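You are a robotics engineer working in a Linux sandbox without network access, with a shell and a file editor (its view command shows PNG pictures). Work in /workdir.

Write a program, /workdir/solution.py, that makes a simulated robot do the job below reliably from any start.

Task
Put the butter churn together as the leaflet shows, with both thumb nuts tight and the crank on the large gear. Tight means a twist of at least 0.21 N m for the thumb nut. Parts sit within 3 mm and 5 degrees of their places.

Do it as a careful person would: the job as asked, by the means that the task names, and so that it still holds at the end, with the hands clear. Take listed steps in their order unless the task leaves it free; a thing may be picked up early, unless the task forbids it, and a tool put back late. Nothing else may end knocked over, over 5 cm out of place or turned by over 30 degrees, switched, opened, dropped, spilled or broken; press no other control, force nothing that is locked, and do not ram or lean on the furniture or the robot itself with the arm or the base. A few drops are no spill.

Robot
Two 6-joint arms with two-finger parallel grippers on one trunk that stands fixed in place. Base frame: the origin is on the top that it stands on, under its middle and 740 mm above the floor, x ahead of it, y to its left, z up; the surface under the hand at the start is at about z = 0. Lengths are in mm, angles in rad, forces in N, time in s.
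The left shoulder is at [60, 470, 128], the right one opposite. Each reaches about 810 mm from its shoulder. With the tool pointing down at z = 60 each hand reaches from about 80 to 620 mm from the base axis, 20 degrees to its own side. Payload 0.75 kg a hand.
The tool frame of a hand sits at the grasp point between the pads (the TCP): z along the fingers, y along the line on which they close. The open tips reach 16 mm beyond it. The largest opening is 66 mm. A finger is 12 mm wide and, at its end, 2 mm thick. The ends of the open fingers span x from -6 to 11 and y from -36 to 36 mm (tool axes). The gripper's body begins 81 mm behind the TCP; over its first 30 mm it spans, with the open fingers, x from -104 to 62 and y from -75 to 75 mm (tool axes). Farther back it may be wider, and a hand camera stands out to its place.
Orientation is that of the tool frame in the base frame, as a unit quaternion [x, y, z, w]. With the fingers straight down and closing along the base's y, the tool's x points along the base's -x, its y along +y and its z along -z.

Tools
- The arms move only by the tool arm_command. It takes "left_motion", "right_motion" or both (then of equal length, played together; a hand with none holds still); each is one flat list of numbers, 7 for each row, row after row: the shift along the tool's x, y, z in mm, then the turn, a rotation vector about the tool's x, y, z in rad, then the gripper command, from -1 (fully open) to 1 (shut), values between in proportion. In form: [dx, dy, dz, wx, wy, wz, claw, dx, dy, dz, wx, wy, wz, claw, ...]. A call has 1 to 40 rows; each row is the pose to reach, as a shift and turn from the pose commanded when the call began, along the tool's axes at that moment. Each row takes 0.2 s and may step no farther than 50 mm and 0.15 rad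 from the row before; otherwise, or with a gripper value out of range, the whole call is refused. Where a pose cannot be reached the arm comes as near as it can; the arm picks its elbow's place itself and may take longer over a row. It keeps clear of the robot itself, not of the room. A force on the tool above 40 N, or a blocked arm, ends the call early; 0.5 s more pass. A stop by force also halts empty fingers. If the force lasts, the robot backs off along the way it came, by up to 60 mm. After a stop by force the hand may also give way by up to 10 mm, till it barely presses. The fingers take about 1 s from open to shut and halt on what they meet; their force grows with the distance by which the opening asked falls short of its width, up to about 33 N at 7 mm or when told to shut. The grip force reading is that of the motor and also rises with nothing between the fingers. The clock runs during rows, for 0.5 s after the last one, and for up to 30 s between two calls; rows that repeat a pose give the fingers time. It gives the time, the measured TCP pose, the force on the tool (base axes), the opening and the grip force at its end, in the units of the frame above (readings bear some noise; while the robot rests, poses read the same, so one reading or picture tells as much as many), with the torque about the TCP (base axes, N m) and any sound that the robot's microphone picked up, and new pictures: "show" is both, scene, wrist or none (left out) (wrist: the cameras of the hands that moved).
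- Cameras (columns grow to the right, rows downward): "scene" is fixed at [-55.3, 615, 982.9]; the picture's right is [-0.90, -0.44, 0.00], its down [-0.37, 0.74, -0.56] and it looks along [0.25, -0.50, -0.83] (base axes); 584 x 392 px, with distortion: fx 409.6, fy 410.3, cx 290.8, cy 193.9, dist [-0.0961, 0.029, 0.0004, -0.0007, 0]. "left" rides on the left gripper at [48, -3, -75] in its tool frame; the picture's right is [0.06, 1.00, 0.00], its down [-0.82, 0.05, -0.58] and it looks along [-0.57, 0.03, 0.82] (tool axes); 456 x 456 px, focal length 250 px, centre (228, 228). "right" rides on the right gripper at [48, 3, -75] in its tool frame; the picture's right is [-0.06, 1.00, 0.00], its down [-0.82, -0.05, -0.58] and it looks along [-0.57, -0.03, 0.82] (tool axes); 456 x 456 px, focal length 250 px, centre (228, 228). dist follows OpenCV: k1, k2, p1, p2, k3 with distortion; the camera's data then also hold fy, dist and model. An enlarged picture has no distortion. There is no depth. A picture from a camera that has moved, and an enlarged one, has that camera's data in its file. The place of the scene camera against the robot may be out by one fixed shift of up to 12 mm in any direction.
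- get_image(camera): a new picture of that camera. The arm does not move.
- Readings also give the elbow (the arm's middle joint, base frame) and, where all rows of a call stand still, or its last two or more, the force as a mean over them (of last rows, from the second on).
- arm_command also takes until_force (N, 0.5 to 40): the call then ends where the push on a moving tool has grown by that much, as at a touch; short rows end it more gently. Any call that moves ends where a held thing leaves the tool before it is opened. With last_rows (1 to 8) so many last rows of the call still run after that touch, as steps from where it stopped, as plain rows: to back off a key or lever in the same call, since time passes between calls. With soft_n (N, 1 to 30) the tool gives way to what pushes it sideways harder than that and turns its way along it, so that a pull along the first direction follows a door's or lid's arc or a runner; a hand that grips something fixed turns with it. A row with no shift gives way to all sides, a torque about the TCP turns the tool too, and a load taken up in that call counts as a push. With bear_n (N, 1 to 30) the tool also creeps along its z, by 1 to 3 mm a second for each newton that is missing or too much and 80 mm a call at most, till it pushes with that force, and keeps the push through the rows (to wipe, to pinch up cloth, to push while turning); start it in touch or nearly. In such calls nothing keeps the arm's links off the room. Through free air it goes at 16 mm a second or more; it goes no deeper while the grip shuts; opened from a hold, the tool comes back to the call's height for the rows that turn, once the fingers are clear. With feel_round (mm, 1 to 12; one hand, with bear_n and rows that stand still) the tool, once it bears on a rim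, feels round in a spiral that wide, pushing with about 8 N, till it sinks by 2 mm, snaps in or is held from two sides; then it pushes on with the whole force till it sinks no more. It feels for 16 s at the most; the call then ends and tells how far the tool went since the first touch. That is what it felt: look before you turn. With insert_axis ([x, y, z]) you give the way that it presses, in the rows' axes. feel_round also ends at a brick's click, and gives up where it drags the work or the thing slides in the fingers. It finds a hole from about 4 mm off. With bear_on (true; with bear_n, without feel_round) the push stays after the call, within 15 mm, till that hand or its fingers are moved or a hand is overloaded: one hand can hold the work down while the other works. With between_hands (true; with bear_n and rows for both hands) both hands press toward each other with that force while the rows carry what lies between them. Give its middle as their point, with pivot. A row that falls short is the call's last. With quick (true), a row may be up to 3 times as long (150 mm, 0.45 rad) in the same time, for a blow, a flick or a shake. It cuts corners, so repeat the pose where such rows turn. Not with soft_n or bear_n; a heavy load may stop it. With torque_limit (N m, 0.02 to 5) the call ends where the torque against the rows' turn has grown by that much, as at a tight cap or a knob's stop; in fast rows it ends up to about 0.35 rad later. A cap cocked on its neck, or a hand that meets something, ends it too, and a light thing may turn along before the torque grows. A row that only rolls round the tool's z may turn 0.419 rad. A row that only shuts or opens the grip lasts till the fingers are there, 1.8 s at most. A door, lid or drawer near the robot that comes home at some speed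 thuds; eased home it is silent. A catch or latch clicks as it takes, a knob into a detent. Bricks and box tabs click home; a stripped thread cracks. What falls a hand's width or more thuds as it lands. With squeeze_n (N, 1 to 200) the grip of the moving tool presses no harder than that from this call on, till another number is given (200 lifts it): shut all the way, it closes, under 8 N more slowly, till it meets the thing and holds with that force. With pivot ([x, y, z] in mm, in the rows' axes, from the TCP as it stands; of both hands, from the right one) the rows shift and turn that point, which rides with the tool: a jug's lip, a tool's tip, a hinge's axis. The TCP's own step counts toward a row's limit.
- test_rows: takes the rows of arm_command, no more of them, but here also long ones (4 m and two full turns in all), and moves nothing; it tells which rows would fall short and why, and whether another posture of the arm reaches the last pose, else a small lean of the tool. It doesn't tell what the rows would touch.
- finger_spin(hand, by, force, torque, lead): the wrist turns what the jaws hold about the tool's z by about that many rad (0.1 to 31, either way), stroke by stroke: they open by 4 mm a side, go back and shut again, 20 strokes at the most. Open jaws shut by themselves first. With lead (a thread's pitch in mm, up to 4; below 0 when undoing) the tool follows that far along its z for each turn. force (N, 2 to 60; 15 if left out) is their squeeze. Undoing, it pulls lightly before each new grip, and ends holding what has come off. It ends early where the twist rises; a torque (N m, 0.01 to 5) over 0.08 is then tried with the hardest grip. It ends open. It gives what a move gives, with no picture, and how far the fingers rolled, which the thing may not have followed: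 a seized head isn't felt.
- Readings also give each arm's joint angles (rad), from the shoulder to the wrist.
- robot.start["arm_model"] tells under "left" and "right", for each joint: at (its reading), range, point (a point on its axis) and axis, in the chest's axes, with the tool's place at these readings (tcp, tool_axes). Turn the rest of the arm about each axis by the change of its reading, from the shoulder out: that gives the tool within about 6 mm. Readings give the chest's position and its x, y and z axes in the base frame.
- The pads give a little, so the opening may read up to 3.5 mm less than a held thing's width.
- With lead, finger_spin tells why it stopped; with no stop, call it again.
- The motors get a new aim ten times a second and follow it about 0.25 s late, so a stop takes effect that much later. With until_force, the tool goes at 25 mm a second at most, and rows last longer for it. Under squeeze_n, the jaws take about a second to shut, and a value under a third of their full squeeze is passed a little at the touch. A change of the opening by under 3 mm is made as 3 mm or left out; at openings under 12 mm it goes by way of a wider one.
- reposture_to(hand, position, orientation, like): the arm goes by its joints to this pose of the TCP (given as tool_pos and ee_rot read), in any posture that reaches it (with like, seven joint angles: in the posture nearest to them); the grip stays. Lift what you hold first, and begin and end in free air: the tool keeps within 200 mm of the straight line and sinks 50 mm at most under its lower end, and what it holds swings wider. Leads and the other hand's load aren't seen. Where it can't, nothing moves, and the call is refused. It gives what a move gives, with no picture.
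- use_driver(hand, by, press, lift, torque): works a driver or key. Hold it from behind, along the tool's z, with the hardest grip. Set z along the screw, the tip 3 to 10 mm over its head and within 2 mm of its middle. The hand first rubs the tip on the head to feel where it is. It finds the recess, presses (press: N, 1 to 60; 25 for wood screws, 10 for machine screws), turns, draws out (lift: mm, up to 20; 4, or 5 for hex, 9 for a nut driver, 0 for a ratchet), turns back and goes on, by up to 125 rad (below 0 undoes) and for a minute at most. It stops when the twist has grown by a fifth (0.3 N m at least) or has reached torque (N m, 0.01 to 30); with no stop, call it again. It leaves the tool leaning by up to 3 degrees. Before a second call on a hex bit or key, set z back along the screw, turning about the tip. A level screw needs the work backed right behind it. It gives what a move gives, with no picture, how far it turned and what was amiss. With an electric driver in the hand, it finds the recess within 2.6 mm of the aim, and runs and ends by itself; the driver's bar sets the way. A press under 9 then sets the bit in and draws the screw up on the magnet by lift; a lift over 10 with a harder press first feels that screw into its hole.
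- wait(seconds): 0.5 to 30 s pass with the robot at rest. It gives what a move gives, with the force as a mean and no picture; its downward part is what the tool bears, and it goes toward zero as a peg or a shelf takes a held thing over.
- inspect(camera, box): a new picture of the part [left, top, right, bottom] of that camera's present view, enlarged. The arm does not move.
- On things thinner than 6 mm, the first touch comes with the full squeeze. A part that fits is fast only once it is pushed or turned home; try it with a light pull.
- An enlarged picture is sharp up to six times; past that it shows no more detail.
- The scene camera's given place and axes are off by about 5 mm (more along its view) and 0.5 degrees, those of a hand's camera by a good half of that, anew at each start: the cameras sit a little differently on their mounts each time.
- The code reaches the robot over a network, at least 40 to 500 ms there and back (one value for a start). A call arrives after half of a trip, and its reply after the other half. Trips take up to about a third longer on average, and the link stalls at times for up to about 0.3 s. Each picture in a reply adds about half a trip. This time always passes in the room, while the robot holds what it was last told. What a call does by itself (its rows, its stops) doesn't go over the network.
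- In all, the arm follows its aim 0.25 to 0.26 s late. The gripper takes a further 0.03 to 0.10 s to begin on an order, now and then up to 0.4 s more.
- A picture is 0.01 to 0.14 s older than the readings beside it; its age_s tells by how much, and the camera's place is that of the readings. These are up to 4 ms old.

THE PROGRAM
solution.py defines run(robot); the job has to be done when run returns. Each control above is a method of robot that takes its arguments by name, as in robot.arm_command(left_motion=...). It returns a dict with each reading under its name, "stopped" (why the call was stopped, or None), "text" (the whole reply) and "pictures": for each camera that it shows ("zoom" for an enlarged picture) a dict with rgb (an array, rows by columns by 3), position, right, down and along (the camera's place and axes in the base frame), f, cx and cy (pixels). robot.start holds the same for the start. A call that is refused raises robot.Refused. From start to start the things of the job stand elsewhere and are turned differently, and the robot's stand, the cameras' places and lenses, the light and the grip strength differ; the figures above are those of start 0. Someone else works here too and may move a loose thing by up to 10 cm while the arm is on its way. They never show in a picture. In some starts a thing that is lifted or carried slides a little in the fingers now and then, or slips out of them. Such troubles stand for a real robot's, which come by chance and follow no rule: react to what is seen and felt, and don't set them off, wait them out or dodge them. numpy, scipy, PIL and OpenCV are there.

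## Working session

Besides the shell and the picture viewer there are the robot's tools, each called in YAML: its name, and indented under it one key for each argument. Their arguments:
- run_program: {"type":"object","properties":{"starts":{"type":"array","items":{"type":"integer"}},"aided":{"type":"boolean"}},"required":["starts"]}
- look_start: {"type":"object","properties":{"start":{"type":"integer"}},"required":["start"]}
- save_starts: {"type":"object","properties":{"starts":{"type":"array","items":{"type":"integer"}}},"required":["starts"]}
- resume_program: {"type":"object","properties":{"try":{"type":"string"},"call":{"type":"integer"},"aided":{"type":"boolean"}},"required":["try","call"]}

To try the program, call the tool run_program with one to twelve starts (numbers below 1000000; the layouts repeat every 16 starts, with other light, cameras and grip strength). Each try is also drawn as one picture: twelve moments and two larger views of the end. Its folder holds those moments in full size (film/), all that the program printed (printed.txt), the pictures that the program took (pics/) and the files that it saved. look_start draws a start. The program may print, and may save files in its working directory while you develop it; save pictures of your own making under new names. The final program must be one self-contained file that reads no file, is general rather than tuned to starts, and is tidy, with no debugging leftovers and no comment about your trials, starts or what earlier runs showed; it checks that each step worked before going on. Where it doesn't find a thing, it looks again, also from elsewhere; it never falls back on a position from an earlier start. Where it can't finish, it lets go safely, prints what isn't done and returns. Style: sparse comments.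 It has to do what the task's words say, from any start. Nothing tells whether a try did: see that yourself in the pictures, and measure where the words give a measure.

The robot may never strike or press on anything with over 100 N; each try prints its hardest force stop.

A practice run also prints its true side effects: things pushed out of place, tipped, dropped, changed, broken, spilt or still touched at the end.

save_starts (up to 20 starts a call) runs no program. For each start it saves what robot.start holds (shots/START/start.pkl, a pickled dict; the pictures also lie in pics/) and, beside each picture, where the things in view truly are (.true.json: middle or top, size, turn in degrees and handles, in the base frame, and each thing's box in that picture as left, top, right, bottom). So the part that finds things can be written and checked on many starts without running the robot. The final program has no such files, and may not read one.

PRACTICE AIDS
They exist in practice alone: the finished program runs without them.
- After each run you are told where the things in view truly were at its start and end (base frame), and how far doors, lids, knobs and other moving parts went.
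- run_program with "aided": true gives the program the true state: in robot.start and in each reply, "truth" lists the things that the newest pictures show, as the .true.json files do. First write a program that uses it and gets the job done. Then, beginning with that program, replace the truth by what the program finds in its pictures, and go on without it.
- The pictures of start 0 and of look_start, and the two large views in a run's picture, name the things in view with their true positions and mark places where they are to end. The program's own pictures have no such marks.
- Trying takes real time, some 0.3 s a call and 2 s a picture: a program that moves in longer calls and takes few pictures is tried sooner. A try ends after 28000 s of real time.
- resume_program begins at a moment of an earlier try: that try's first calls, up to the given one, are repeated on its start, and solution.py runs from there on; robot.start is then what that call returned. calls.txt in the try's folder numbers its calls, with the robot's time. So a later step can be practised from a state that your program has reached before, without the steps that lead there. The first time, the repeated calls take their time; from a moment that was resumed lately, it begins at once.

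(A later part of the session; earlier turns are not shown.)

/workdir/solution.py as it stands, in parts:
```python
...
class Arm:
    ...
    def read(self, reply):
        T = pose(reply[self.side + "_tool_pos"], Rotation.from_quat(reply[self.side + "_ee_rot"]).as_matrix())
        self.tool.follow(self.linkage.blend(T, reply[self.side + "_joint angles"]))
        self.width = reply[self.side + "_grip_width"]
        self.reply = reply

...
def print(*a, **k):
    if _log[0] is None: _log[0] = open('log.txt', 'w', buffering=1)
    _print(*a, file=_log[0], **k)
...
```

```bash
cd /workdir; cat src/f_bench.py src/g_search.py
```

```text
# ---------------------------------------------------------------- looking

class Bench:
    """The robot, the things on the table and what the hand cameras tell of them."""

    KINDS = ["stand", "lid", "dasher", "jar", "nut", "nut", "small gear", "large gear", "crank", "tray", "tray"]

    def __init__(self, robot):
        self.robot, self.belief = robot, Belief()
        self.arms = [Arm(robot, self.belief, side) for side in ("left", "right")]
        self.things = [Thing(self.belief, kind) for kind in self.KINDS]
        for arm in self.arms:
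            self.sight_fingers(arm, View(robot.start["pictures"][arm.side]))

    def thing(self, kind):
        return next(t for t in self.things if t.kind == kind)

    def room(self, arm):
        return Room(arm, self.things, arm.width, arm.held, arm.held and arm.held.local)

    def park(self, arm):
        x, y, _ = arm.linkage.shoulder
        rest = arm.tool.inverse(pose((x + 200, y, 330), pointing(0)))
        if abs(rest - arm.tool.q).max() > 0.1:
            arm.travel(self.room(arm).route(rest), 28)
        if arm.adrift:
            arm.zero()

    def travel(self, arm, T):
        for other in self.arms:
            if other is not arm:
                self.park(other)
        arm.travel(self.room(arm).route(arm.tool.inverse(T)), 18 if arm.held else 28)

    def picture(self, arm):
        return View(self.robot.get_image(camera=arm.side)["pictures"][arm.side])

    def close_up(self, arm, points):
        """An enlarged picture round some points of the base frame, or None if they are out of view."""
        seen = apply(inv(arm.camera.world()), points)
        uv = 228 + 250 * seen[:, :2] / seen[:, 2:].clip(1)
        uv = uv[(abs(uv - 228) < 228).all(1)]
        if not len(uv):
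            return None
        half = np.clip(np.ptp(uv, axis=0).max() * 0.6 + 8, 38, 227)
        middle = np.clip((uv.min(0) + uv.max(0)) / 2, half, 456 - half)
        box = [int(v) for v in (*(middle - half), *(middle + half))]
        return View(self.robot.inspect(camera=arm.side, box=box)["pictures"]["zoom"])

    def screens(self, arm, thing, T):
        """What may hide a thing that stands at T in the camera's frame."""
        eye = inv(arm.camera.world())
        screens = [(inv(arm.camera.local), [planes(s) for s in hand_solids(arm.width)[:4]], 1.0)]
        for other in self.things:
            if other.known and other is not thing and other.shape.solids:
                place = T @ other.local if other.parent is thing else eye @ other.world()
                screens.append((place, other.shape.solids, 0.2 if other.fitted and thing.fitted else 1.0))
        return screens

    def match(self, arm, view, thing, tries):
        T, J = self.belief.relative(arm.camera, thing)
        return Match(view, thing.shape, T, J @ self.belief.cov @ J.T, self.screens(arm, thing, T)).run(tries)

    def observe(self, arm, view, thing, tries=1200):
        """Refine a thing's pose. True if it is seen, False if it is missed, None if it is not in view."""
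        if view is None:
            return None
        match = self.match(arm, view, thing, tries)
        if len(match.edges) < 30:
            return None
        if match.quality < thing.shape.par:
            return False
        self.belief.update(arm.camera, thing, match.seen, match.information)
        return True

    def look(self, arm):
        view = self.picture(arm)
        return {t: self.observe(arm, view, t) for t in self.things if t.known and t.kind != "tray"}

    def study(self, arm, thing, points=None):
        return self.observe(arm, self.close_up(arm, thing.points() if points is None else points), thing)

    def sight_fingers(self, arm, view):
        T, J = self.belief.relative(arm.camera, arm.tool)
        match = Match(view, finger_shape(arm.width), T, J @ self.belief.cov @ J.T, []).run()
        if match.quality > 0.75:
            self.belief.update(arm.camera, arm.tool, match.seen, match.information)

    def vantage(self, arm, point, distance, slant=None, bearing=None):
        """A tool pose that shows point in the clear upper part of the picture, or None."""
        ray = apply(arm.camera.local, np.array([0, -0.4, 0.92]) * distance)
        room, options = self.room(arm), []
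        for lean in np.arange(-30, 51, 10) * DEG:
            for yaw in np.arange(24) * PI / 12:
                R = pointing(yaw, lean)
                T = pose(point - R @ ray, R)
                q = arm.tool.inverse(T)
                cost = arm.strain(q) + 0.3 * norm(q - arm.tool.q) + 4 * (lean - (slant or 0)) ** 2
                options.append((cost + (0 if bearing is None else 2 * wrap(yaw - bearing) ** 2), T))
        for cost, T in sorted(options, key=lambda o: o[0]):
            if cost < np.inf and room.cost(T, 15) < np.inf:
                return T
        return None


# ---------------------------------------------------------------- finding things

class Sweep:
    """Guesses (x, y, yaw) at where a picture shows a shape that rests on the table in one of its lies."""

    def __init__(self, view, eye, shape, lie, masks, clear):
        self.view, self.eye, self.shape, self.lie, self.masks, self.clear = view, eye, shape, lie, masks, clear
        above, tipped = apply(inv(lie), (0, 0, 1e4)), tilt_of(lie) > 0
        edges = shape.contours(above)
        level = abs(edges[:, 3:] @ lie[2, :3]) < 0.5 + 0.3 * tipped
        edges = edges[level & ~blocked(edges[:, :3], above, shape.solids, -0.15)]
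        edges = edges[np.linspace(0, len(edges) - 1, 70).astype(int)]
        self.edges = np.c_[apply(lie, edges[:, :3]), edges[:, 3:] @ lie[:3, :3].T]
        self.spots = {colour: apply(lie, spots * (1, 1, 1 - 0.35 * tipped)) for colour, spots in shape.spots.items()}
        self.period = 2 * PI if tipped else shape.period

    def seeds(self, count):
        """Guesses that put a spot of the shape on a pixel of its colour; small patches get their share."""
        colour, spots = next(iter(self.spots.items()))
        mask = cv2.morphologyEx(np.uint8(self.masks[colour] & self.clear), cv2.MORPH_OPEN, np.ones((2, 2)))
        _, labels, stats, _ = cv2.connectedComponentsWithStats(mask)
        pixels, area = np.argwhere(mask)[:, ::-1], stats[labels[mask > 0], cv2.CC_STAT_AREA]
        if not len(pixels):
            return np.zeros((0, 3))
        weight = 1 / area.clip((self.shape.girth * self.view.f / self.eye[2, 3]) ** 2)
        count = min(count, 60 * len(pixels))
        rays = self.view.rays(RNG.choice(pixels, count, p=weight / weight.sum())) @ self.eye[:3, :3].T
        x, y, z = RNG.choice(spots, count).T
        points = self.eye[:2, 3] + rays[:, :2] * ((z + 2 - self.eye[2, 3]) / rays[:, 2].clip(None, -0.01))[:, None]
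        yaw = RNG.uniform(0, self.period, count)
        return np.c_[points - np.c_[x * np.cos(yaw) - y * np.sin(yaw), x * np.sin(yaw) + y * np.cos(yaw)], yaw]

    def scores(self, guesses, blur):
        view, back = self.view, inv(self.eye)
        R = back[:3, :3] @ Rotation.from_rotvec(guesses * (0, 0, 1)).as_matrix()
        p = apply(back, guesses * (1, 1, 0) + (0, 0, 2))
        uv, normals = view.project_all(R, p, self.edges)
        score = (view.support(uv, normals, blur, self.shape.contrast) * view.at(self.clear, uv)).mean(1)
        for colour, spots in self.spots.items():
            uv = view.pixels(spots @ R.transpose(0, 2, 1) + p[:, None])
            shown = view.inside(uv) & view.at(self.clear, uv)
            score *= 0.1 + ((view.at(self.masks[colour], uv) & shown).sum(1) / (shown.sum(1) + 1)) ** 1.5
        return score

    def distinct(self, guesses, blur, count):
        scores, kept = self.scores(guesses, blur), []
        guesses = guesses[np.argsort(-scores)[:(scores > 0.06).sum()]]
        while len(guesses) and len(kept) < count:
            kept.append(guesses[0])
            apart = norm(guesses[:, :2] - guesses[0, :2], axis=1) / self.shape.radius
            if self.shape.radius > 35 and self.period or self.period > PI:
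                apart += abs(wrap(guesses[:, 2] - guesses[0, 2], self.period))
            guesses = guesses[apart > (0.5 if self.shape.radius > 35 else 1.2)]
        return np.reshape(kept, (-1, 3))

    def run(self, allowed):
        """The likeliest poses in the camera's frame."""
        guesses = self.seeds(40000 if "any" in self.shape.spots else 12000)
        guesses = guesses[allowed(guesses[:, :2])]
        grain = self.eye[2, 3] / self.view.f
        coarse, fine = (1.1 * 2 ** round(np.log2(max(max(self.shape.radius, 25) / grain / k, 1))) for k in (22, 44))
        for blur, count in ((coarse, 10), (fine, 6)):
            if len(guesses):
                scale = blur * grain * np.array([1, 1, 1.5 / self.shape.radius])
                guesses = self.distinct(guesses, blur, count)[:, None] + scale * RNG.standard_normal((200, 3))
                guesses = guesses.reshape(-1, 3)
        guesses = self.distinct(guesses, fine, 3) if len(guesses) else []
        return [inv(self.eye) @ flat(x, y, 2, yaw) @ self.lie for x, y, yaw in guesses]


class Search(Bench):
    REGION = np.array([(0, -620), (560, 780)])
    STATIONS = [(330, 170), (330, 470), (170, 330), (450, 330), (330, -130), (330, -370), (170, -260), (450, -260),
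                (200, 30), (450, 30), (200, 600), (420, 620), (200, -480), (420, -500)]

    def unscreened(self, arm, view, thing, bearer):
        """A mask of the pixels that show neither the fingers nor a known thing other than these two."""
        mask = np.ones(view.rgb.shape[:2], np.uint8)
        solids = [apply(inv(arm.camera.local), s) for s in hand_solids(arm.width)[:4]]
        for other in self.things:
            if other.known and other is not bearer and thing not in (other, other.parent) and other.shape.solids:
                solids += [apply(inv(arm.camera.world()) @ other.world(), s) for s in other.shape.bulk]
        for solid in solids:
            if solid[:, 2].max() > 20:
                cv2.fillConvexPoly(mask, cv2.convexHull(view.pixels(solid).clip(-9999, 9999).astype(np.int32)), 0)
        return cv2.erode(mask, np.ones((3, 3), np.uint8)) > 0

    def vacant(self, thing, bearer, places):
        """At which places a thing could rest on its bearer, or else on the table among the things that are known."""
        if bearer:
            return norm(places - bearer.world()[:2, 3], axis=1) < bearer.shape.radius
        free = ((places > self.REGION[0]) & (places < self.REGION[1])).all(1)
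        for other in self.things:
            kinds = {other.kind, thing.kind}
            if other.known and other is not thing and ("tray" not in kinds or kinds <= {"tray", "stand"}):
                if other.world()[2, 3] < 12:
                    gap = (0.4 if thing.strayed else 0.8) * (other.shape.girth + thing.shape.girth)
                    free &= norm(places - other.world()[:2, 3], axis=1) > gap
        return free

    def sweep(self, arm, view, white, thing, count=3):
        """Likely poses of a thing; one that has strayed may have tipped over, and may lie on the stand or the lid."""
        eye, masks, levels, found = arm.camera.world(), view.colours(white), [(None, 0)], []
        if thing.strayed:
            tops = {self.thing("stand"): BASE_Z, self.thing("lid"): LID_TOP}
            levels += [(other, other.world()[2, 3] + top - 2) for other, top in tops.items() if other.known]
        for bearer, level in levels:
            def allowed(places):
                return self.vacant(thing, bearer, places) & (norm(places - eye[:2, 3], axis=1) < 120 + eye[2, 3])
            clear = self.unscreened(arm, view, thing, bearer)
            for lie in thing.shape.lies[:None if thing.strayed else 1]:
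                poses = Sweep(view, eye, thing.shape, raised(lie, level), masks, clear).run(allowed)
                found += poses[:1 if bearer else count]
        return found

    def trial(self, arm, view, thing, T, slack, tries=500, askew=False):
        """A match that starts from pose T in the camera's frame, pinned to its line of sight."""
        world = arm.camera.world() @ T
        level = pose(thing.shape.edges[:, :3].mean(0), world[:3, :3].T)
        J = adjoint(inv(world @ level)) @ arm.camera.jacobian()
        cov = J @ self.belief.cov @ J.T + np.diag((spread(40, 8, 6, 30) if askew else spread(40, 2.5, 0.5, 30)) ** 2)
        sight = inv(T @ level)[:3, 3]
        pinned = np.diag(np.r_[np.zeros(5), (thing.shape.radius / slack / 1.5) ** 2])
        pinned[:3, :3] = (np.eye(3) - np.outer(sight, sight) / (sight @ sight)) / slack ** 2
        cov = adjoint(level) @ np.linalg.inv(np.linalg.inv(cov) + pinned) @ adjoint(level).T
        return Match(view, thing.shape, T, cov, self.screens(arm, thing, T)).run(tries)

    def best_twin(self, arm, view, thing, T):
        """The best match among the turns at which a thing looks much the same."""
        trials = [self.trial(arm, view, thing, T @ twin, 0.6, 200) for twin in thing.twins()]
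        return max(trials, key=lambda match: match.quality + match.crown)

    def examine(self, arm, zoom, thing, guesses):
        """The best match in an enlarged picture; a thing that has strayed may lie askew."""
        matches = sorted((self.trial(arm, zoom, thing, T, 1.5, 1500) for T in guesses), key=lambda m: -m.quality)
        found = []
        for match in matches[:4 if thing.strayed else 1]:
            for _ in range(2 if thing.strayed and match.quality > 0.3 else 0):
                twin = self.best_twin(arm, zoom, thing, match.T)
                askew = self.trial(arm, zoom, thing, twin.T, 1.5, 4000, True)
                match = askew if twin.quality < min(askew.quality - 0.03, 0.85) else twin
            found.append(self.best_twin(arm, zoom, thing, match.T) if match.quality > 0.5 else match)
        for match in found:
            T = arm.camera.world() @ match.T
            match.quality -= 0.03 * (tilt_of(T) > 1) + 0.02 * max(-5 - apply(T, thing.shape.points)[:, 2].min(), 0)
        return max(found, key=lambda m: m.quality)

    def spot(self, arm, view, thing):
        """Look for a thing anywhere in a picture, and make sure of it in an enlarged one."""
        shape, white, tried = thing.shape, view.white(), []
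        small, roughs = shape.radius < 40, []
        least = 0.3 if thing is self.thing("lid").parent else 0.62
        for T in self.sweep(arm, view, white, thing):
            turned = 0 if thing.strayed else yaw_of(thing.local) - yaw_of(arm.camera.world() @ T)
            as_before = T @ flat(0, 0, 0, turned - wrap(turned, shape.period or 1))
            roughs.append(self.trial(arm, view, thing, as_before, 2.5))
        for rough in sorted(roughs, key=lambda m: -m.quality):
            points = apply(arm.camera.world() @ rough.T, shape.points)
            middle = points.mean(0)
            likely = rough.shown() >= least and rough.quality >= (0.3 if small else 0.65)
            if not likely or any(norm(middle - p) < 20 for p in tried):
                continue
            tried.append(middle)
            zoom = self.close_up(arm, middle + (points - middle) * (1.3 if thing.strayed else 1))
            guesses = [rough.T] + (self.sweep(arm, zoom, white, thing, 2) if small else [])
            match = self.examine(arm, zoom, thing, guesses)
            if match.quality > {"tray": 0.8, "large gear": 0.6}.get(thing.kind, 0.7) and match.shown() > least:
                self.put_on_table(thing, arm.camera.world() @ match.T)
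                self.belief.update(arm.camera, thing, match.seen, match.information)
                return True
        return False

    def put_on_table(self, thing, T):
        if thing.strayed:
            thing.put(None, T, np.zeros(6))
            thing.loosen(spread(100, 8, 10, 20), pose(R=T[:3, :3].T))
        elif thing.kind in ("stand", "tray"):
            thing.put(None, flat(*T[:2, 3], 0, yaw_of(T)), spread(100, 0.1, 0.03, 20))
        else:
            thing.put(None, flat(*T[:2, 3], 2.5, yaw_of(T)), spread(100, 2, 0.8, 20))
        thing.known = True

    def scan(self, arm):
        """Refine what is known and look for the rest."""
        view, missed = self.picture(arm), set()
        for thing in self.things:
            if thing.known and thing.kind != "tray" and (not thing.fitted or thing.parent.known):
                self.observe(arm, view, thing)
        for thing in self.things:
            if not thing.known and thing.kind not in missed and not self.spot(arm, view, thing):
                missed.add(thing.kind)

    def visit(self, place, distance, bearing=None):
        """Scan a place on the table with the nearer arm."""
        arm = self.arms[int(place[1] < 20)]
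        T = self.vantage(arm, np.array([*place, 0.0]), distance, -15 * DEG, bearing)
        if T is not None:
            self.travel(arm, T)
            if arm.opening < Arm.WIDEST and not arm.held:
                arm.grip(Arm.WIDEST)
            self.scan(arm)

    def survey(self, wanted):
        for bearing in (None, PI / 2, -PI / 2):
            for place in self.STATIONS:
                if all(thing.known for thing in wanted):
                    return
                self.visit(place, 450, bearing)

    def locate(self, thing):
        """Find a thing that has moved: near where it was, then anywhere."""
        for distance, bearing in ((330, None), (330, PI / 2), (330, -PI / 2), (450, PI)):
            if not thing.known:
                self.visit(thing.local[:2, 3], distance, bearing)
        self.survey([thing])
        if not thing.known:
            raise Halt("the %s is not to be seen" % thing.kind)

    def find_missing(self):
        for thing in self.things:
            if not thing.known:
                self.locate(thing)

    def lose(self, thing, why):
        thing.forget()
        raise Trouble("the %s %s" % (thing.kind, why))

    def orient(self, arm, view, thing):
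        """Settle which way round a thing lies, of the turns at which it looks much the same; gives the change."""
        if len(thing.twins()) == 1:
            return np.eye(4)
        T = self.belief.relative(arm.camera, thing)[0]
        change = inv(T) @ self.best_twin(arm, view, thing, T).T
        if tilt_of(change) > PI / 2:
            return thing.spin(thing.shape.flips[0])
        return thing.spin(flat(0, 0, 0, yaw_of(change) - wrap(yaw_of(change), thing.shape.pitch)))

    def confirm(self, arm, thing):
        view = self.close_up(arm, thing.points())
        if not self.observe(arm, view, thing):
            self.lose(thing, "is not where it was")
        return self.orient(arm, view, thing)
```

```bash
cd /workdir; cat src/h_handling.py
```

```text
# ---------------------------------------------------------------- picking and placing

ANY_TURN = np.arange(24) * PI / 12


class Hold:
    """Where the fingertips go on a part, and at which turns about the upright they may close."""

    def __init__(self, point, width, turns=ANY_TURN, spare=14.0, pad=2.5, cost=0.0, leans=(0, 12, -12, 24, -24, 36)):
        self.point, self.turns, self.leans = np.array(point, float), turns, np.array(leans) * DEG
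        self.width, self.opening, self.pad, self.cost = width, min(width + spare, Arm.WIDEST), pad, cost

    def grasps(self):
        """Poses of the tool in the part's frame, each after its cost."""
        for lean, yaw in product(self.leans, self.turns):
            R, tips = pointing(yaw, lean), self.point + (0, 0, 5 * abs(np.sin(lean)))
            yield self.cost + 15 * lean ** 2, pose(tips - R @ (self.pad, 0, 16), R)

    def felt(self, arm):
        return max(self.width - 4, 1.5) < arm.width < self.width + 3


class Pinch(Hold):
    """A hold across a part that lies tipped over at T, if it can be with the hand leaning toward the part's top."""

    WAISTS = {"dasher": ((0, 0, 85), 11.8), "nut": ((0, 0, 9.5), 27.2), "small gear": ((0, 0, 4.6), 29),
              "large gear": ((0, 0, 4.6), 59), "crank": ((25.6, 0, 28), 20)}

    def __init__(self, kind, T, leans=(0, 12, 24, 32, 38, -12, -24, -36)):
        self.tilt, up = tilt_of(T), np.arctan2(T[2, 1], T[2, 0])
        super().__init__(*self.WAISTS[kind], ANY_TURN if self.tilt > 165 * DEG else [up], leans=leans)

    def grasps(self):
        for lean, up in product(self.tilt - self.leans, self.turns):
            for R in (pointing(up, -lean), pointing(up + PI, lean)):
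                yield 6 * lean, pose(self.point - R @ (self.pad, 0, 12), R)


class FacePinch(Hold):
    """A hold by the two faces of a part that stands on edge at T."""

    FACES = {"nut": (4, 15), "small gear": (6, 19), "large gear": (21, 9.2), "crank": (5, 11)}

    def __init__(self, kind, T):
        self.up, (radius, width) = np.arctan2(T[2, 1], T[2, 0]), self.FACES[kind]
        super().__init__(rot_z(self.up) @ (radius, 0, width / 2), width, leans=(0, 15, -15, 30, -30, 45, -45))

    def grasps(self):
        for lean, roll in product(self.leans, (PI / 2, -PI / 2)):
            R = rot_z(self.up + lean) @ rot_y(-PI / 2) @ rot_z(roll)
            yield 11 + 3 * lean ** 2, pose(self.point - R @ (self.pad, 0, 10), R)


HOLDS = {
    "jar": [Hold((50 * np.cos(a), 50 * np.sin(a), JAR_TOP - 24), 4, (a - PI / 2, a + PI / 2), 22)
            for a in np.arange(16) * PI / 8],
    "dasher": [Hold((0, 0, 103), 11.8, spare=18)],
    "lid": [Hold((66, 0, 7), 36, [PI]), Hold((-66, 0, 7), 36, [0])],
    "nut": [Hold((0, 0, 4), 27.2, ANY_TURN[1::2], pad=0)],
    "small gear": [Hold((0, 0, 12.6), 15.5, ANY_TURN[::6], 17), Hold((0, 0, 12.6), 20.5, ANY_TURN[3::6], 12, cost=2)],
    "large gear": [Hold((0, 0, 11.5), 19)],
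    "crank": [Hold((-12, 0, 2), 22, [0])],
}
# Good enough to move a part about the table, but not to fit it.
LOOSE_HOLDS = {"crank": [Hold((25.6, 0, 18), 18, ANY_TURN[2:-1], 18)]}


class Seat:
    """A place for a part: its mating point goes to spot on base, at one of the turns.

    It slides down from the height entry, past rims of (height, thing to aim at or None).
    """

    def __init__(self, base, spot, entry, rims=(), turns=ANY_TURN, mate=np.eye(4)):
        self.base, self.spot, self.mate = base, pose(spot), mate
        self.entry, self.rims, self.turns = entry, rims, turns

    def centre(self):
        return self.base.world() @ self.spot if self.base else self.spot

    def world(self, yaw, lift=0.0):
        return self.centre() @ flat(0, 0, lift, yaw) @ inv(self.mate)

    def misfit(self, T):
        """Where a part at pose T has its mating point, in the seat's frame."""
        return inv(self.centre()) @ T @ self.mate


class Hands(Search):
    HOVER = 50.0
    SLIDE = np.array([1, 0.2, 1, 0.4 * DEG, 2 * DEG, 0.6 * DEG])
    whim = 0.0

    def placing(self, room, grasp, seat):
        """The easiest turn at which a part held by grasp goes to its seat, and its cost."""
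        def cost(yaw):
            above = room.cost(seat.world(yaw, seat.entry + 12) @ grasp, 4)
            return above if above == np.inf else above + room.arm.strain(room.arm.tool.inverse(seat.world(yaw) @ grasp))
        return min((cost(yaw), yaw) for yaw in seat.turns)

    def plan(self, arm, part, seat, holds=None):
        """The cheapest hold and grasp with which one arm takes a part to its seat."""
        holds, options = holds or HOLDS[part.kind] + ([] if seat and seat.base else LOOSE_HOLDS.get(part.kind, [])), []
        room, others = Room(arm, self.things, holds[0].opening), [t for t in self.things if t is not part]
        for hold in holds:
            for cost, grasp in hold.grasps():
                T = part.world() @ grasp
                cost += room.cost(T) + self.whim * RNG.random()
                if cost < np.inf:
                    options.append((cost + room.cost(raised(T, self.HOVER), 4), hold, grasp))
        best = (np.inf, None, None)
        for cost, hold, grasp in sorted(options, key=lambda o: o[0]):
            if cost + 1 >= best[0]:
                break
            closing = Room(arm, others, hold.opening, stroke=hold.opening - hold.width)
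            cost += closing.cost(part.world() @ grasp) - arm.strain(arm.tool.inverse(part.world() @ grasp))
            if seat and cost < best[0]:
                cost += self.placing(Room(arm, self.things, hold.opening, part, inv(grasp)), grasp, seat)[0]
            if cost < best[0]:
                best = (cost, hold, grasp)
        return (*best, arm)

    def best_plan(self, part, seat, holds=None):
        return min((self.plan(arm, part, seat, holds) for arm in self.arms), key=lambda plan: plan[0])

    def seize(self, arm, part, hold, grasp):
        """Bring the open fingers round a thing by sight, and shut them."""
        def over(height):
            return raised(part.world() @ grasp, height)
        arm.grip(hold.opening)
        self.travel(arm, over(self.HOVER))
        part.loosen(spread(1, 0, 0, 1))
        for other, seen in self.look(arm).items():
            loose = other is not part and other.kind != "stand" and not other.fitted
            if loose and seen is False and self.whim < 2 and self.study(arm, other) is False:
                self.lose(other, "is not where it was")
        spun = inv(self.confirm(arm, part))
        grasp, point = spun @ grasp, apply(spun, hold.point)
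        above = min(part.points()[:, 2].max() - apply(over(0), (0, 0, 16))[2] + 6, 30 if part.kind != "dasher" else 48)
        arm.straight(over(above))
        arm.settle(over(above), 1.5)
        if self.study(arm, part) is False:
            self.lose(part, "is not where it was")
        arm.straight(over(2))
        arm.settle(over(0))
        arm.relax()
        arm.grip(0, squeeze_n=200)
        if not hold.felt(arm):
            part.loosen(spread(4, 1, 2, 10))
            raise Trouble("the fingers missed the %s (opening %.1f)" % (part.kind, arm.width))
        return point

    def pick(self, arm, part, hold, grasp, lift=30):
        point = self.seize(arm, part, hold, grasp)
        local = inv(arm.tool.world()) @ part.world()
        local[1, 3] -= apply(local, point)[1]
        part.put(arm.tool, local, spread(1, 1, 0.8, 3))
        arm.held, arm.hold, part.fitted = part, hold, False
        arm.rise(lift, 8)
        self.gauge(arm)

    def gauge(self, arm):
        """Measure how the part lies in the fingers, where it may have slid; tells whether it was seen."""
        part, cov, fits = arm.held, self.belief.cov, []
        view = self.close_up(arm, apply(part.world(), part.shape.points * 1.15))

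        def suppose(slide):
            self.belief.cov = cov.copy()
            part.loosen(self.SLIDE * slide, inv(part.local))
            part.loosen(spread(0, 2 * slide, 0, 0), pose(R=part.world()[:3, :3].T))
        for slide in (0.3, 1, 2, 4, 7) if view else ():
            suppose(slide)
            match = self.match(arm, view, part, 3000)
            if len(match.edges) >= 30 and match.quality >= part.shape.par:
                fits.append((match.quality - 0.005 * slide, slide, match))
            if match.quality > 0.85:
                break
        self.belief.cov = cov
        if fits:
            _, slide, match = max(fits, key=lambda fit: fit[0])
            suppose(max(slide, 2))
            self.belief.update(arm.camera, part, match.seen, match.information)
        return bool(fits)

    def watch(self, arm, seat, part):
        """Measure a part and the work round its seat in one picture."""
        view = self.close_up(arm, apply(seat.centre(), rod(max(45, part.shape.radius + 15), -10, seat.entry + 25)))
        if arm.held:
            part.loosen(self.SLIDE, inv(part.local))
        work = [t for t in self.things if t is part or t.known and (t.fitted or t.kind == "stand")]
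        seen = {t: self.observe(arm, view, t) for t in work}
        if arm.held and seen[part] is False:
            self.gauge(arm)
        return seen

    def offset(self, arm, seat, yaw, q=None):
        """How far the held part's mating point is from its seat: x, y, height and turn."""
        T = seat.misfit(arm.tool.forward(arm.tool.q if q is None else q) @ arm.held.local)
        return np.r_[T[:3, 3], wrap(yaw_of(T) - yaw)]

    def posture(self, arm, seat, yaw, wanted):
        """The joints that give a wanted offset with the waist and the elbow left as they are."""
        q, free = arm.tool.q.copy(), np.eye(6)[[1, 3, 4, 5]]
        for _ in range(3):
            now = self.offset(arm, seat, yaw, q)
            rates = np.array([self.offset(arm, seat, yaw, q + 1e-4 * joint) - now for joint in free]) * 1e4
            q += np.linalg.solve(rates.T, wanted - now) @ free
        return q

    def aim(self, arm, seat, yaw, wanted, within=0.4):
        """Nudge the wrist till a dip of the shoulder alone would give the wanted offset."""
        off_axis = norm((arm.held.local @ seat.mate)[:2, 3])
        levers = np.array([0, 0, 0, 200, 200, np.hypot(0.5 * arm.held.shape.radius, off_axis)])
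        for _ in range(9):
            q = self.posture(arm, seat, yaw, wanted)
            miss = (q - arm.tool.q) * levers
            if norm(miss) < within:
                break
            arm.follow([np.where(abs(miss) > within / 2, q, arm.tool.q)])

    def dip(self, arm, seat, yaw, height):
        q = arm.tool.q.copy()
        q[1] = self.posture(arm, seat, yaw, (0, 0, height, 0))[1]
        arm.follow([q], 2, False)
        return self.offset(arm, seat, yaw)[2]

    def scrub(self, arm, seat, yaw, height, radius):
        """Rub the part round a small circle while the shoulder bears down toward height."""
        now, shoulder = self.offset(arm, seat, yaw), self.posture(arm, seat, yaw, (0, 0, height, 0))[1]
        circle = polygon(radius, 10) + [(radius, 0), (0, 0)]
        path = np.array([self.posture(arm, seat, yaw, now + (*aside, 0, 0)) for aside in circle])
        path[:, 1] = shoulder
        arm.follow(path, 0.9, False)
        return self.offset(arm, seat, yaw)[2]

    def engage(self, arm, seat, yaw, level, guide=None):
        """Peck and rub lightly, ever farther round, till the part slips past the rim at level."""
        touch, past = level, max(level - 2.5, 2.5)
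        for k, aside in enumerate([(0, 0)] * 2 + polygon(1.3, 3) + polygon(-2.2, 5)):
            for lift in (3.5, 6, 9):
                if self.offset(arm, seat, yaw)[2] < touch + 1.2:
                    self.dip(arm, seat, yaw, touch + lift)
            if k:
                self.watch(arm, seat, arm.held)
            centre = apply(inv(seat.centre()) @ guide.world(), (0, 0, guide.shape.height))[:2] if guide else (0, 0)
            turned = (0, 0, 1, -1)[k % 4] * 4 * DEG * (arm.held.shape.radius < 50)
            self.aim(arm, seat, yaw, (*np.add(centre, aside), level, turned))
            touch = self.dip(arm, seat, yaw, level - 5)
            if touch >= past:
                touch = self.scrub(arm, seat, yaw, level - 5, 1.5 if k == 1 else 1)
            if touch < past:
                return
        raise Trouble("the %s does not go in" % arm.held.kind)

    def lower(self, arm, seat, yaw):
        """Let the part down in steps till something bears it, and tell at which height."""
        height = self.offset(arm, seat, yaw)[2]
        while True:
            goal = max(height - max(6, 0.6 * height), -2.5)
            arm.straight(seat.world(yaw, goal) @ inv(arm.held.local), max(3, height / 8), goal > 3 and not seat.rims)
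            self.watch(arm, seat, arm.held)
            height = self.offset(arm, seat, yaw)[2]
            if height > goal + 2.5 or goal < 0:
                return height

    def check_stand(self, arm):
        stand = self.thing("stand")
        stand.loosen(spread(2, 0, 0, 0.7))
        seen = self.look(arm)
        if seen[stand] is False and not any(hit for t, hit in seen.items() if t.fitted):
            self.lose(stand, "is not where it was")

    def approach(self, arm, seat):
        """Carry the part to just above its seat; gives the turn at which it is to go in."""
        part, room = arm.held, self.room(arm)
        cost, yaw = self.placing(room, inv(part.local), seat)
        if cost == np.inf:
            raise Trouble("the %s cannot reach its place in this grip" % part.kind)

        def over(lift):
            return seat.world(yaw, seat.entry + lift) @ inv(part.local)
        # The part hides its seat, so that is first seen from a little way off.
        inward = (arm.linkage.shoulder - over(0)[:3, 3]) * (1, 1, 0)
        peeks = [pose(over(0)[:3, 0] * (-35, -35, 0)) @ over(18)]
        if part.shape.radius > 50:
            peeks = [pose(share * inward) @ over(lift) for lift in (55, 35) for share in (0, 0.02, 0.04)]
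        peek = [T for T in peeks if seat.base and room.cost(T, 6) < np.inf]
        self.travel(arm, peek[0] if peek else over(15))
        if not self.gauge(arm) and seat.base:
            raise Trouble("the %s has shifted in the fingers" % part.kind)
        if seat.base:
            self.check_stand(arm)
        else:
            self.look(arm)
        if peek:
            self.watch(arm, seat, part)
            arm.straight(over(12))
        arm.straight(over(4), 6)
        arm.settle(over(4), 1.5)
        self.watch(arm, seat, part)
        return yaw

    def place(self, arm, seat):
        part, stand = arm.held, self.thing("stand")
        yaw = self.approach(arm, seat)
        for level, guide in seat.rims:
            self.engage(arm, seat, yaw, level, guide)
        for _ in range(3):
            height = self.lower(arm, seat, yaw)
            if height < 3.2 or not seat.base:
                break
            self.engage(arm, seat, yaw, height)
        else:
            raise Trouble("the %s does not go down" % part.kind)
        # A seat without a rim does not centre its part.
        for _ in range(3 if seat.base and not seat.rims else 0):
            if norm(self.offset(arm, seat, yaw)[:2]) > 0.7:
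                self.engage(arm, seat, yaw, 1.5)
                self.watch(arm, seat, part)
        self.release(arm, stand if seat.base else None)

    def release(self, arm, base):
        part, hold = arm.held, arm.hold
        arm.relax()
        arm.held = None
        part.put(base, inv(base.world()) @ part.world() if base else part.world(), spread(1, 1.5, 1.5, 3))
        part.fitted = base is not None
        arm.grip(hold.opening)
        arm.rise(min(part.shape.height - hold.point[2], 42) + 18)

    def table_seats(self, part, arms, lie=np.eye(4)):
        """Bare places on the table with the turns at which a part has room there, the handiest first."""
        places = np.mgrid[140:440:30, -330:460:30].reshape(2, -1).T
        far = np.max([abs(norm(places - arm.linkage.shoulder[:2], axis=1) - 350) for arm in arms], axis=0)
        hulls = [planes(other.points()[:, :2]) for other in self.things if other.known and other is not part]
        for place in places[np.argsort(far + 0.5 * abs(places[:, 0] - 240))]:
            outlines = (apply(flat(*place, 0, yaw) @ lie, part.shape.points)[:, :2] for yaw in ANY_TURN)
            roomy = [all((points @ h[:, :2].T + h[:, 2]).min(0).max() > 18 for h in hulls) for points in outlines]
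            if any(roomy):
                yield Seat(None, (*place, 0), 12, turns=ANY_TURN[roomy], mate=inv(lie))

    def set_down(self, arm):
        """Put the held part on the table, as nearly upright as the hand can lean, and handy for righting it."""
        part, room, grasp = arm.held, self.room(arm), inv(arm.held.local)
        hand = Room(arm, [t for t in self.things if t is not part], arm.hold.opening)
        axis = np.cross((0, 0, 1), grasp[:3, 2])

        def handy(T):
            tipped = tilt_of(T) > 1 and part.kind in Pinch.WAISTS and self.whim < 2
            again = Pinch(part.kind, T, [32]).grasps() if tipped else [(0, grasp)]
            return hand.cost(T @ grasp) < 3.5 and any(hand.cost(T @ other) < 3.5 for _, other in again)
        for tilt in np.arange(0, PI - tilt_of(grasp) + 0.01, 6 * DEG):
            lie = part.shape.resting(turn(axis * tilt / (norm(axis) + 1e-9)))
            for seat in islice(self.table_seats(part, [arm], lie), 20):
                seat.turns = [yaw for yaw in seat.turns if handy(seat.world(yaw))]
                if seat.turns and self.placing(room, grasp, seat)[0] < 5:
                    self.place(arm, seat)
                    return part.forget()
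        raise Trouble("there is no room to set the %s down" % part.kind)

    def let_down(self, arm):
        """Lower the held part where it is till something bears it, and let go."""
        sunk = np.inf
        while sunk > 3:
            here = arm.tool.world()
            arm.straight(raised(here, -10), 3, False)
            sunk = here[2, 3] - arm.tool.world()[2, 3]
        self.release(arm, None)

    def right(self, part):
        """Turn a part that has tipped over toward upright, and find it again."""
        if part.kind not in Pinch.WAISTS:
            raise Halt("the %s has tipped over" % part.kind)
        holds = [Pinch(part.kind, part.world())]
        if part.kind in FacePinch.FACES and tilt_of(part.world()) < 150 * DEG:
            holds.append(FacePinch(part.kind, part.world()))
        cost, hold, grasp, arm = min((self.best_plan(part, None, [hold]) for hold in holds), key=lambda plan: plan[0])
        if cost == np.inf:
            raise Trouble("the %s has tipped over where it cannot be taken hold of" % part.kind)
        self.pick(arm, part, hold, grasp)
        self.set_down(arm)
        self.locate(part)

    def relay(self, part, seat):
        """The cheapest plan that puts a part down where the arm nearest to its seat can take it, and that place."""
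        taker = min(self.arms, key=lambda arm: norm(arm.linkage.shoulder - seat.centre()[:3, 3]))
        giver = self.best_plan(part, None)[3]
        best, lying = (np.inf, None, None), (part.parent, part.local)
        for k, rest in enumerate(islice(self.table_seats(part, (giver, taker)), 30)):
            if k > 3 and best[0] < np.inf:
                break
            cost, hold, grasp, _ = plan = self.plan(giver, part, rest)
            if cost < best[0]:
                yaw = self.placing(Room(giver, self.things, hold.opening, part, inv(grasp)), grasp, rest)[1]
                part.parent, part.local = None, rest.world(yaw)
                cost += self.plan(taker, part, seat)[0]
                part.parent, part.local = lying
                rest.turns = [turn for turn in rest.turns if abs(wrap(turn - yaw)) < 0.3]
                best = min(best, (cost, plan, rest), key=lambda b: b[0])
        return best
```

```bash
cd /workdir; cat src/i_churn.py src/z_run.py
```

```text
# ---------------------------------------------------------------- the job

class Churn(Hands):
    LID_Z = SHOULDER_Z - SPIGOT - 0.3
    NUT_DOWN, NUT_START, PITCH = LID_Z + LID_TOP, 154.5, 1.25
    SWING, FACET, TIGHT, AWKWARD = 7 * PI / 8, PI / 4, 0.34, 9.3

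    def __init__(self, robot):
        super().__init__(robot)
        self.stand, self.lid, self.dasher, self.jar, *self.nuts, self.small, self.large, self.crank = self.things[:9]
        self.posts = [-POST_X, POST_X]

    # Bringing a part to its seat.

    def route_of(self, part, seat):
        """A plan, and the place on the table where it is to end if it does not lead to the seat."""
        plan = self.best_plan(part, seat)
        if plan[0] > self.AWKWARD:
            cost, first, rest = self.relay(part, seat)
            if cost < plan[0]:
                return first, rest
        if plan[0] == np.inf:
            raise Trouble("the %s cannot be taken hold of" % part.kind)
        return plan, None

    def fetch(self, part, seat):
        """Pick a part up, after righting it or putting it within reach if need be; gives the arm that holds it."""
        for _ in range(5):
            if tilt_of(part.world()) > 35 * DEG:
                self.right(part)
                continue
            (_, hold, grasp, arm), rest = self.route_of(part, seat)
            self.pick(arm, part, hold, grasp, max(seat.entry + 12 if part.fitted else 0, 30))
            if rest is None:
                return arm
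            self.place(arm, rest)
            self.look(arm)
        raise Trouble("the %s cannot be brought within reach" % part.kind)

    def sits(self, arm, part, seat):
        """Look whether a part that has been let go is in its seat."""
        for doubt in (0, 3, 6):
            if doubt:
                part.loosen(spread(doubt, doubt, doubt, 2 * doubt))
                T = self.vantage(arm, seat.centre()[:3, 3], 200 + part.shape.radius, 15 * DEG, RNG.uniform(-PI, PI))
                if T is not None:
                    self.travel(arm, T)
            if self.watch(arm, seat, part)[part]:
                misfit = seat.misfit(part.world())
                if norm(misfit[:2, 3]) < 2.5 and abs(misfit[2, 3]) < 2.8 and tilt_of(misfit) < 4 * DEG:
                    return True
                if doubt:
                    return False
        self.lose(part, "is not in its place")

    def empty_hands(self):
        for arm in self.arms:
            if arm.held:
                self.set_down(arm)

    def preview(self, part, seat):
        """Study a seat with an empty hand, since the part will hide it."""
        for arm in sorted(self.arms, key=lambda arm: norm(arm.linkage.shoulder - part.world()[:3, 3])):
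            T = self.vantage(arm, seat.centre()[:3, 3], 170 + part.shape.radius + max(seat.entry - 20, 0), 15 * DEG)
            if T is not None:
                self.travel(arm, T)
                self.check_stand(arm)
                if seat.base in (self.dasher, self.large):
                    seat.base.loosen(spread(0.3, 0, 0, 12))
                view = self.close_up(arm, apply(seat.centre(), rod(35 + part.shape.radius, 0, 20)))
                if self.observe(arm, view, seat.base, 3000) is not None:
                    self.orient(arm, view, seat.base)
                    self.observe(arm, view, seat.base)
                return

    def fit(self, part, seat_of):
        """One go at a part; True once it is seen to sit."""
        self.find_missing()
        self.empty_hands()
        self.find_missing()
        self.preview(part, seat_of())
        seat = seat_of()
        arm = self.fetch(part, seat)
        self.place(arm, seat)
        return self.sits(arm, part, seat)

    # The seats.

    def jar_seat(self):
        depth = BASE_Z - RECESS_Z
        return Seat(self.stand, (0, 0, RECESS_Z), depth, [(depth - 0.3, None)])

    def dasher_seat(self):
        return Seat(self.stand, (0, 0, RECESS_Z + JAR_FLOOR), JAR_TOP - JAR_FLOOR)

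    def lid_seat(self):
        shaft = RECESS_Z + JAR_FLOOR + DASHER_TOP - self.LID_Z
        rims = [(shaft - 1.5, self.dasher), (STUD_Z - self.LID_Z - SPIGOT - 1.5, None)]
        return Seat(self.stand, (0, 0, self.LID_Z), shaft, rims, (0, PI))

    def nut_seat(self, post):
        entry = STUD_Z - self.NUT_START
        return Seat(self.stand, (post, 0, self.NUT_START), entry, [(entry - 1, None)])

    def small_seat(self):
        height = self.NUT_DOWN - RECESS_Z - JAR_FLOOR
        entry = DASHER_TOP - height
        return Seat(self.dasher, (0, 0, height), entry, [(entry - 0.5, None)], np.arange(4) * PI / 2)

    def large_seat(self):
        phase = (PI - yaw_of(inv(self.lid.world()) @ self.small.world()) * SMALL_TEETH) / LARGE_TEETH
        entry, meshing = PIN_TOP - LID_TOP, phase + np.arange(LARGE_TEETH) * 2 * PI / LARGE_TEETH
        return Seat(self.lid, (0, PIN_Y, LID_TOP), entry, [(entry - 0.5, None)], meshing)

    def crank_seat(self):
        return Seat(self.large, (0, 0, HUB_TOP), 13.6, [(13, None)], np.arange(4) * PI / 2, flat(CRANK_HOLE, 0, 0))

    # The thumb nuts.

    def spare_reach(self, arm, post):
        T = pose(apply(self.stand.world(), (post, 0, self.NUT_START + 32)) - arm.tool.errors[9:12], pointing(0))
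        return arm.linkage.stretch(T)

    def screwing_arm(self, post):
        return max(self.arms, key=lambda arm: self.spare_reach(arm, post))

    def draw_near(self, k):
        """If no hand can stand upright over a stud, take that end of the stand a little nearer."""
        self.find_missing()
        nut, post = self.nuts[k], self.posts[k]
        arm = self.screwing_arm(post)
        spare = self.spare_reach(arm, post)
        if spare > (4 if nut.fitted else 7):
            return True
        way = (arm.linkage.shoulder - apply(self.stand.world(), (post, 0, 0))) * (1, 1, 0)
        handle, holds = (nut, None) if nut.fitted else (self.stand, [Hold((post, 0, self.NUT_DOWN + 4), 8, spare=18)])
        cost, hold, grasp, _ = self.plan(arm, handle, None, holds)
        if cost == np.inf:
            raise Trouble("a post is out of reach")
        self.seize(arm, handle, hold, grasp)
        start = arm.tool.world()
        goal = pose(way / norm(way) * min(1.1 * (14 - spare), 24)) @ start
        for T in (raised(start, 8), raised(goal, 8), goal):
            arm.straight(T, 2, False)
        arm.relax()
        arm.grip(hold.opening)
        x, y, _ = (arm.tool.world() - start)[:3, 3] @ self.stand.world()[:3, :3]
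        self.stand.local = self.stand.local @ flat(post + x, y, 0, np.sign(post) * y / 160) @ flat(-post, 0, 0)
        self.stand.loosen(spread(4, 0, 0, 3), pose((post, 0, 0)))
        arm.rise(40)
        self.check_stand(arm)
        return False

    def straddle(self, arm, nut, angle):
        """Stand the open fingers upright round the nut, with the wrist rolled to angle."""
        arm.roll(angle, 0.4)
        for doubt in (1, 0.3):
            self.stand.loosen(spread(doubt, 0, 0, doubt))
            nut.loosen(spread(0, 0.4 * doubt, 0, 8 * doubt))
            if not any(self.watch(arm, self.nut_seat(nut.local[0, 3]), nut).values()):
                self.lose(self.stand, "is not where it was")
            if doubt == 1:
                upright = pointing(yaw_of(arm.tool.world() @ pose(R=rot_y(PI))))
                arm.settle(pose(apply(nut.world(), (0, 0, 21)), upright), 0.8)

    def tighten(self, arm):
        """Turn on in small steps with the hardest grip; gives the greatest twist."""
        arm.grip(0, squeeze_n=200)
        peak = 0.0
        for _ in range(28):
            if peak < self.TIGHT and arm.roll(arm.command[5] + 0.04, 0.02):
                peak = max(peak, arm.twist())
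        arm.roll(arm.tool.q[5] + arm.sag[5], 0.1)
        return peak

    def screw(self, k):
        """Run a nut down its stud stroke by stroke, and tighten it."""
        if not self.draw_near(k) or not (self.nuts[k].fitted or self.fit_nut(k)):
            return False
        nut, post = self.nuts[k], self.posts[k]
        arm, hold = self.screwing_arm(post), Hold((0, 0, 5), 27, spare=11, pad=0, leans=[0])
        arm.grip(hold.opening)
        room = self.room(arm)
        T = min((nut.world() @ grasp for _, grasp in hold.grasps()),
                key=lambda T: room.cost(T) + norm(arm.tool.inverse(T) - arm.tool.q))
        self.travel(arm, raised(T, 18))
        self.look(arm)
        self.watch(arm, self.nut_seat(post), nut)
        nut.put(self.stand, flat(post, 0, nut.local[2, 3], yaw_of(nut.local)), spread(0.2, 1, 0.5, 5))
        arm.settle(pose(apply(nut.world(), (0, 0, 34)), T[:3, :3]), 1.5)
        arm.straight(pose(apply(nut.world(), (0, 0, 21)), T[:3, :3]), 5)
        snug = False
        for _ in range(16):
            self.straddle(arm, nut, wrap(arm.tool.q[5], self.FACET) - self.FACET if snug else -self.SWING)
            left, start = nut.local[2, 3] - self.NUT_DOWN, arm.tool.q[5]
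            if snug:
                twist = self.tighten(arm)
                done, snug = twist > 0.29 and left < 2, twist > 0.15
            else:
                arm.grip(0, squeeze_n=20)
                done, snug = False, not arm.roll(self.SWING, 0.2 if left > 2.5 else 0.12, torque_limit=0.1)
            turned = arm.tool.q[5] - start
            nut.local = nut.local @ flat(0, 0, -self.PITCH * turned / (2 * PI), -turned)
            arm.grip(hold.opening)
            if done:
                arm.rise(30)
                arm.zero()
                return True
        raise Trouble("the nut does not come tight")

    # The steps.

    def begin(self):
        for arm in self.arms:
            self.park(arm)
        self.survey(self.things)
        self.things = [thing for thing in self.things if thing.known or thing.kind != "tray"]
        return True

    def fit_lid(self):
        if not self.fit(self.lid, self.lid_seat):
            return False
        shaft = flat(*self.lid.local[:2, 3], RECESS_Z + JAR_FLOOR, yaw_of(self.dasher.local))
        self.dasher.put(self.stand, shaft, spread(0.5, 0.5, 0.1, 4))
        self.posts.sort(key=lambda x: apply(self.stand.world(), (x, 0, 0))[1])
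        self.nuts.sort(key=lambda nut: nut.world()[1, 3])
        return True

    def fit_nut(self, k):
        return self.fit(self.nuts[k], partial(self.nut_seat, self.posts[k]))

    def steps(self):
        yield "find the parts", self.begin
        yield "put the jar in the stand", partial(self.fit, self.jar, self.jar_seat)
        yield "put the dasher in the jar", partial(self.fit, self.dasher, self.dasher_seat)
        yield "put the lid on", self.fit_lid
        for k, which in enumerate(("first", "second")):
            yield "reach the %s stud" % which, partial(self.draw_near, k)
            yield "put on the %s thumb nut" % which, partial(self.fit_nut, k)
            yield "tighten the %s thumb nut" % which, partial(self.screw, k)
        yield "put on the small gear", partial(self.fit, self.small, self.small_seat)
        yield "put on the large gear", partial(self.fit, self.large, self.large_seat)
        yield "put on the crank", partial(self.fit, self.crank, self.crank_seat)

    def recover(self):
        """After a mishap: find out what the hands still hold, and bring them clear."""
        for arm in self.arms:
            if arm.held and arm.width < 1.5:
                arm.held.forget()
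                arm.held = None
            if arm.held or arm.tool.world()[2, 3] < 300:
                arm.relax()
                if not arm.held and arm.opening == 0:
                    arm.grip(min(arm.width + 14, arm.WIDEST))
                arm.rise(40)

    def persist(self, name, attempt, goes=8):
        """Try a step till it is seen to have worked, each time a little differently."""
        mishap = False
        for go in range(goes):
            self.whim = min(go, 2)
            try:
                if mishap:
                    self.recover()
                mishap = False
                if attempt():
                    return
            except (Trouble, ValueError, self.robot.Refused) as trouble:
                print("Could not yet %s: %s" % (name, trouble))
                mishap = True
        raise Halt("no try worked")

    def withdraw(self):
        """Set down whatever is still held, and bring both hands clear."""
        self.recover()
        if self.whim < 2:
            self.empty_hands()
        for arm in self.arms:
            if arm.held:
                self.let_down(arm)
            self.park(arm)
        return True


def run(robot):
    churn = Churn(robot)
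    steps = list(churn.steps())
    try:
        while steps:
            churn.persist(*steps[0])
            del steps[0]
    except Halt as halt:
        print("Stopped, as %s. Not done: %s." % (halt, "; ".join(name for name, _ in steps)))
    try:
        churn.persist("withdraw", churn.withdraw, 4)
    except Halt:
        print("The hands could not be brought to rest.")
    if not steps:
        print("The churn is assembled.")
```

```bash
cd /workdir; cp -r src tmp/src_062; cat src/*.py > solution.py; awk 'length>120{print FILENAME": "FNR": "length}' solution.py; python3 -m pyflakes solution.py 2>&1 | head; python3 - <<'E'
import ast,re,collections
s=open('solution.py').read()
t=ast.parse(s)
names=[]
for n in ast.walk(t):
    if isinstance(n,(ast.FunctionDef,ast.ClassDef)): names.append(n.name)
    if isinstance(n,ast.Attribute) and isinstance(n.ctx,ast.Store): names.append(n.attr)
    if isinstance(n,ast.Name) and isinstance(n.ctx,ast.Store): names.append(n.id)
    if isinstance(n,ast.alias): names.append(n.asname or n.name)
    if isinstance(n,ast.arg): names.append(n.arg)
c=collections.Counter(re.findall(r'[A-Za-z_]\w*',s))
print([n for n in set(names) if c[n]<2])
E
grep -n "open(\|truth\|pickle\|imwrite" solution.py; wc solution.py
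```

```text
python3.13: No module named pyflakes
[]
 2096 12272 99508 solution.py
```

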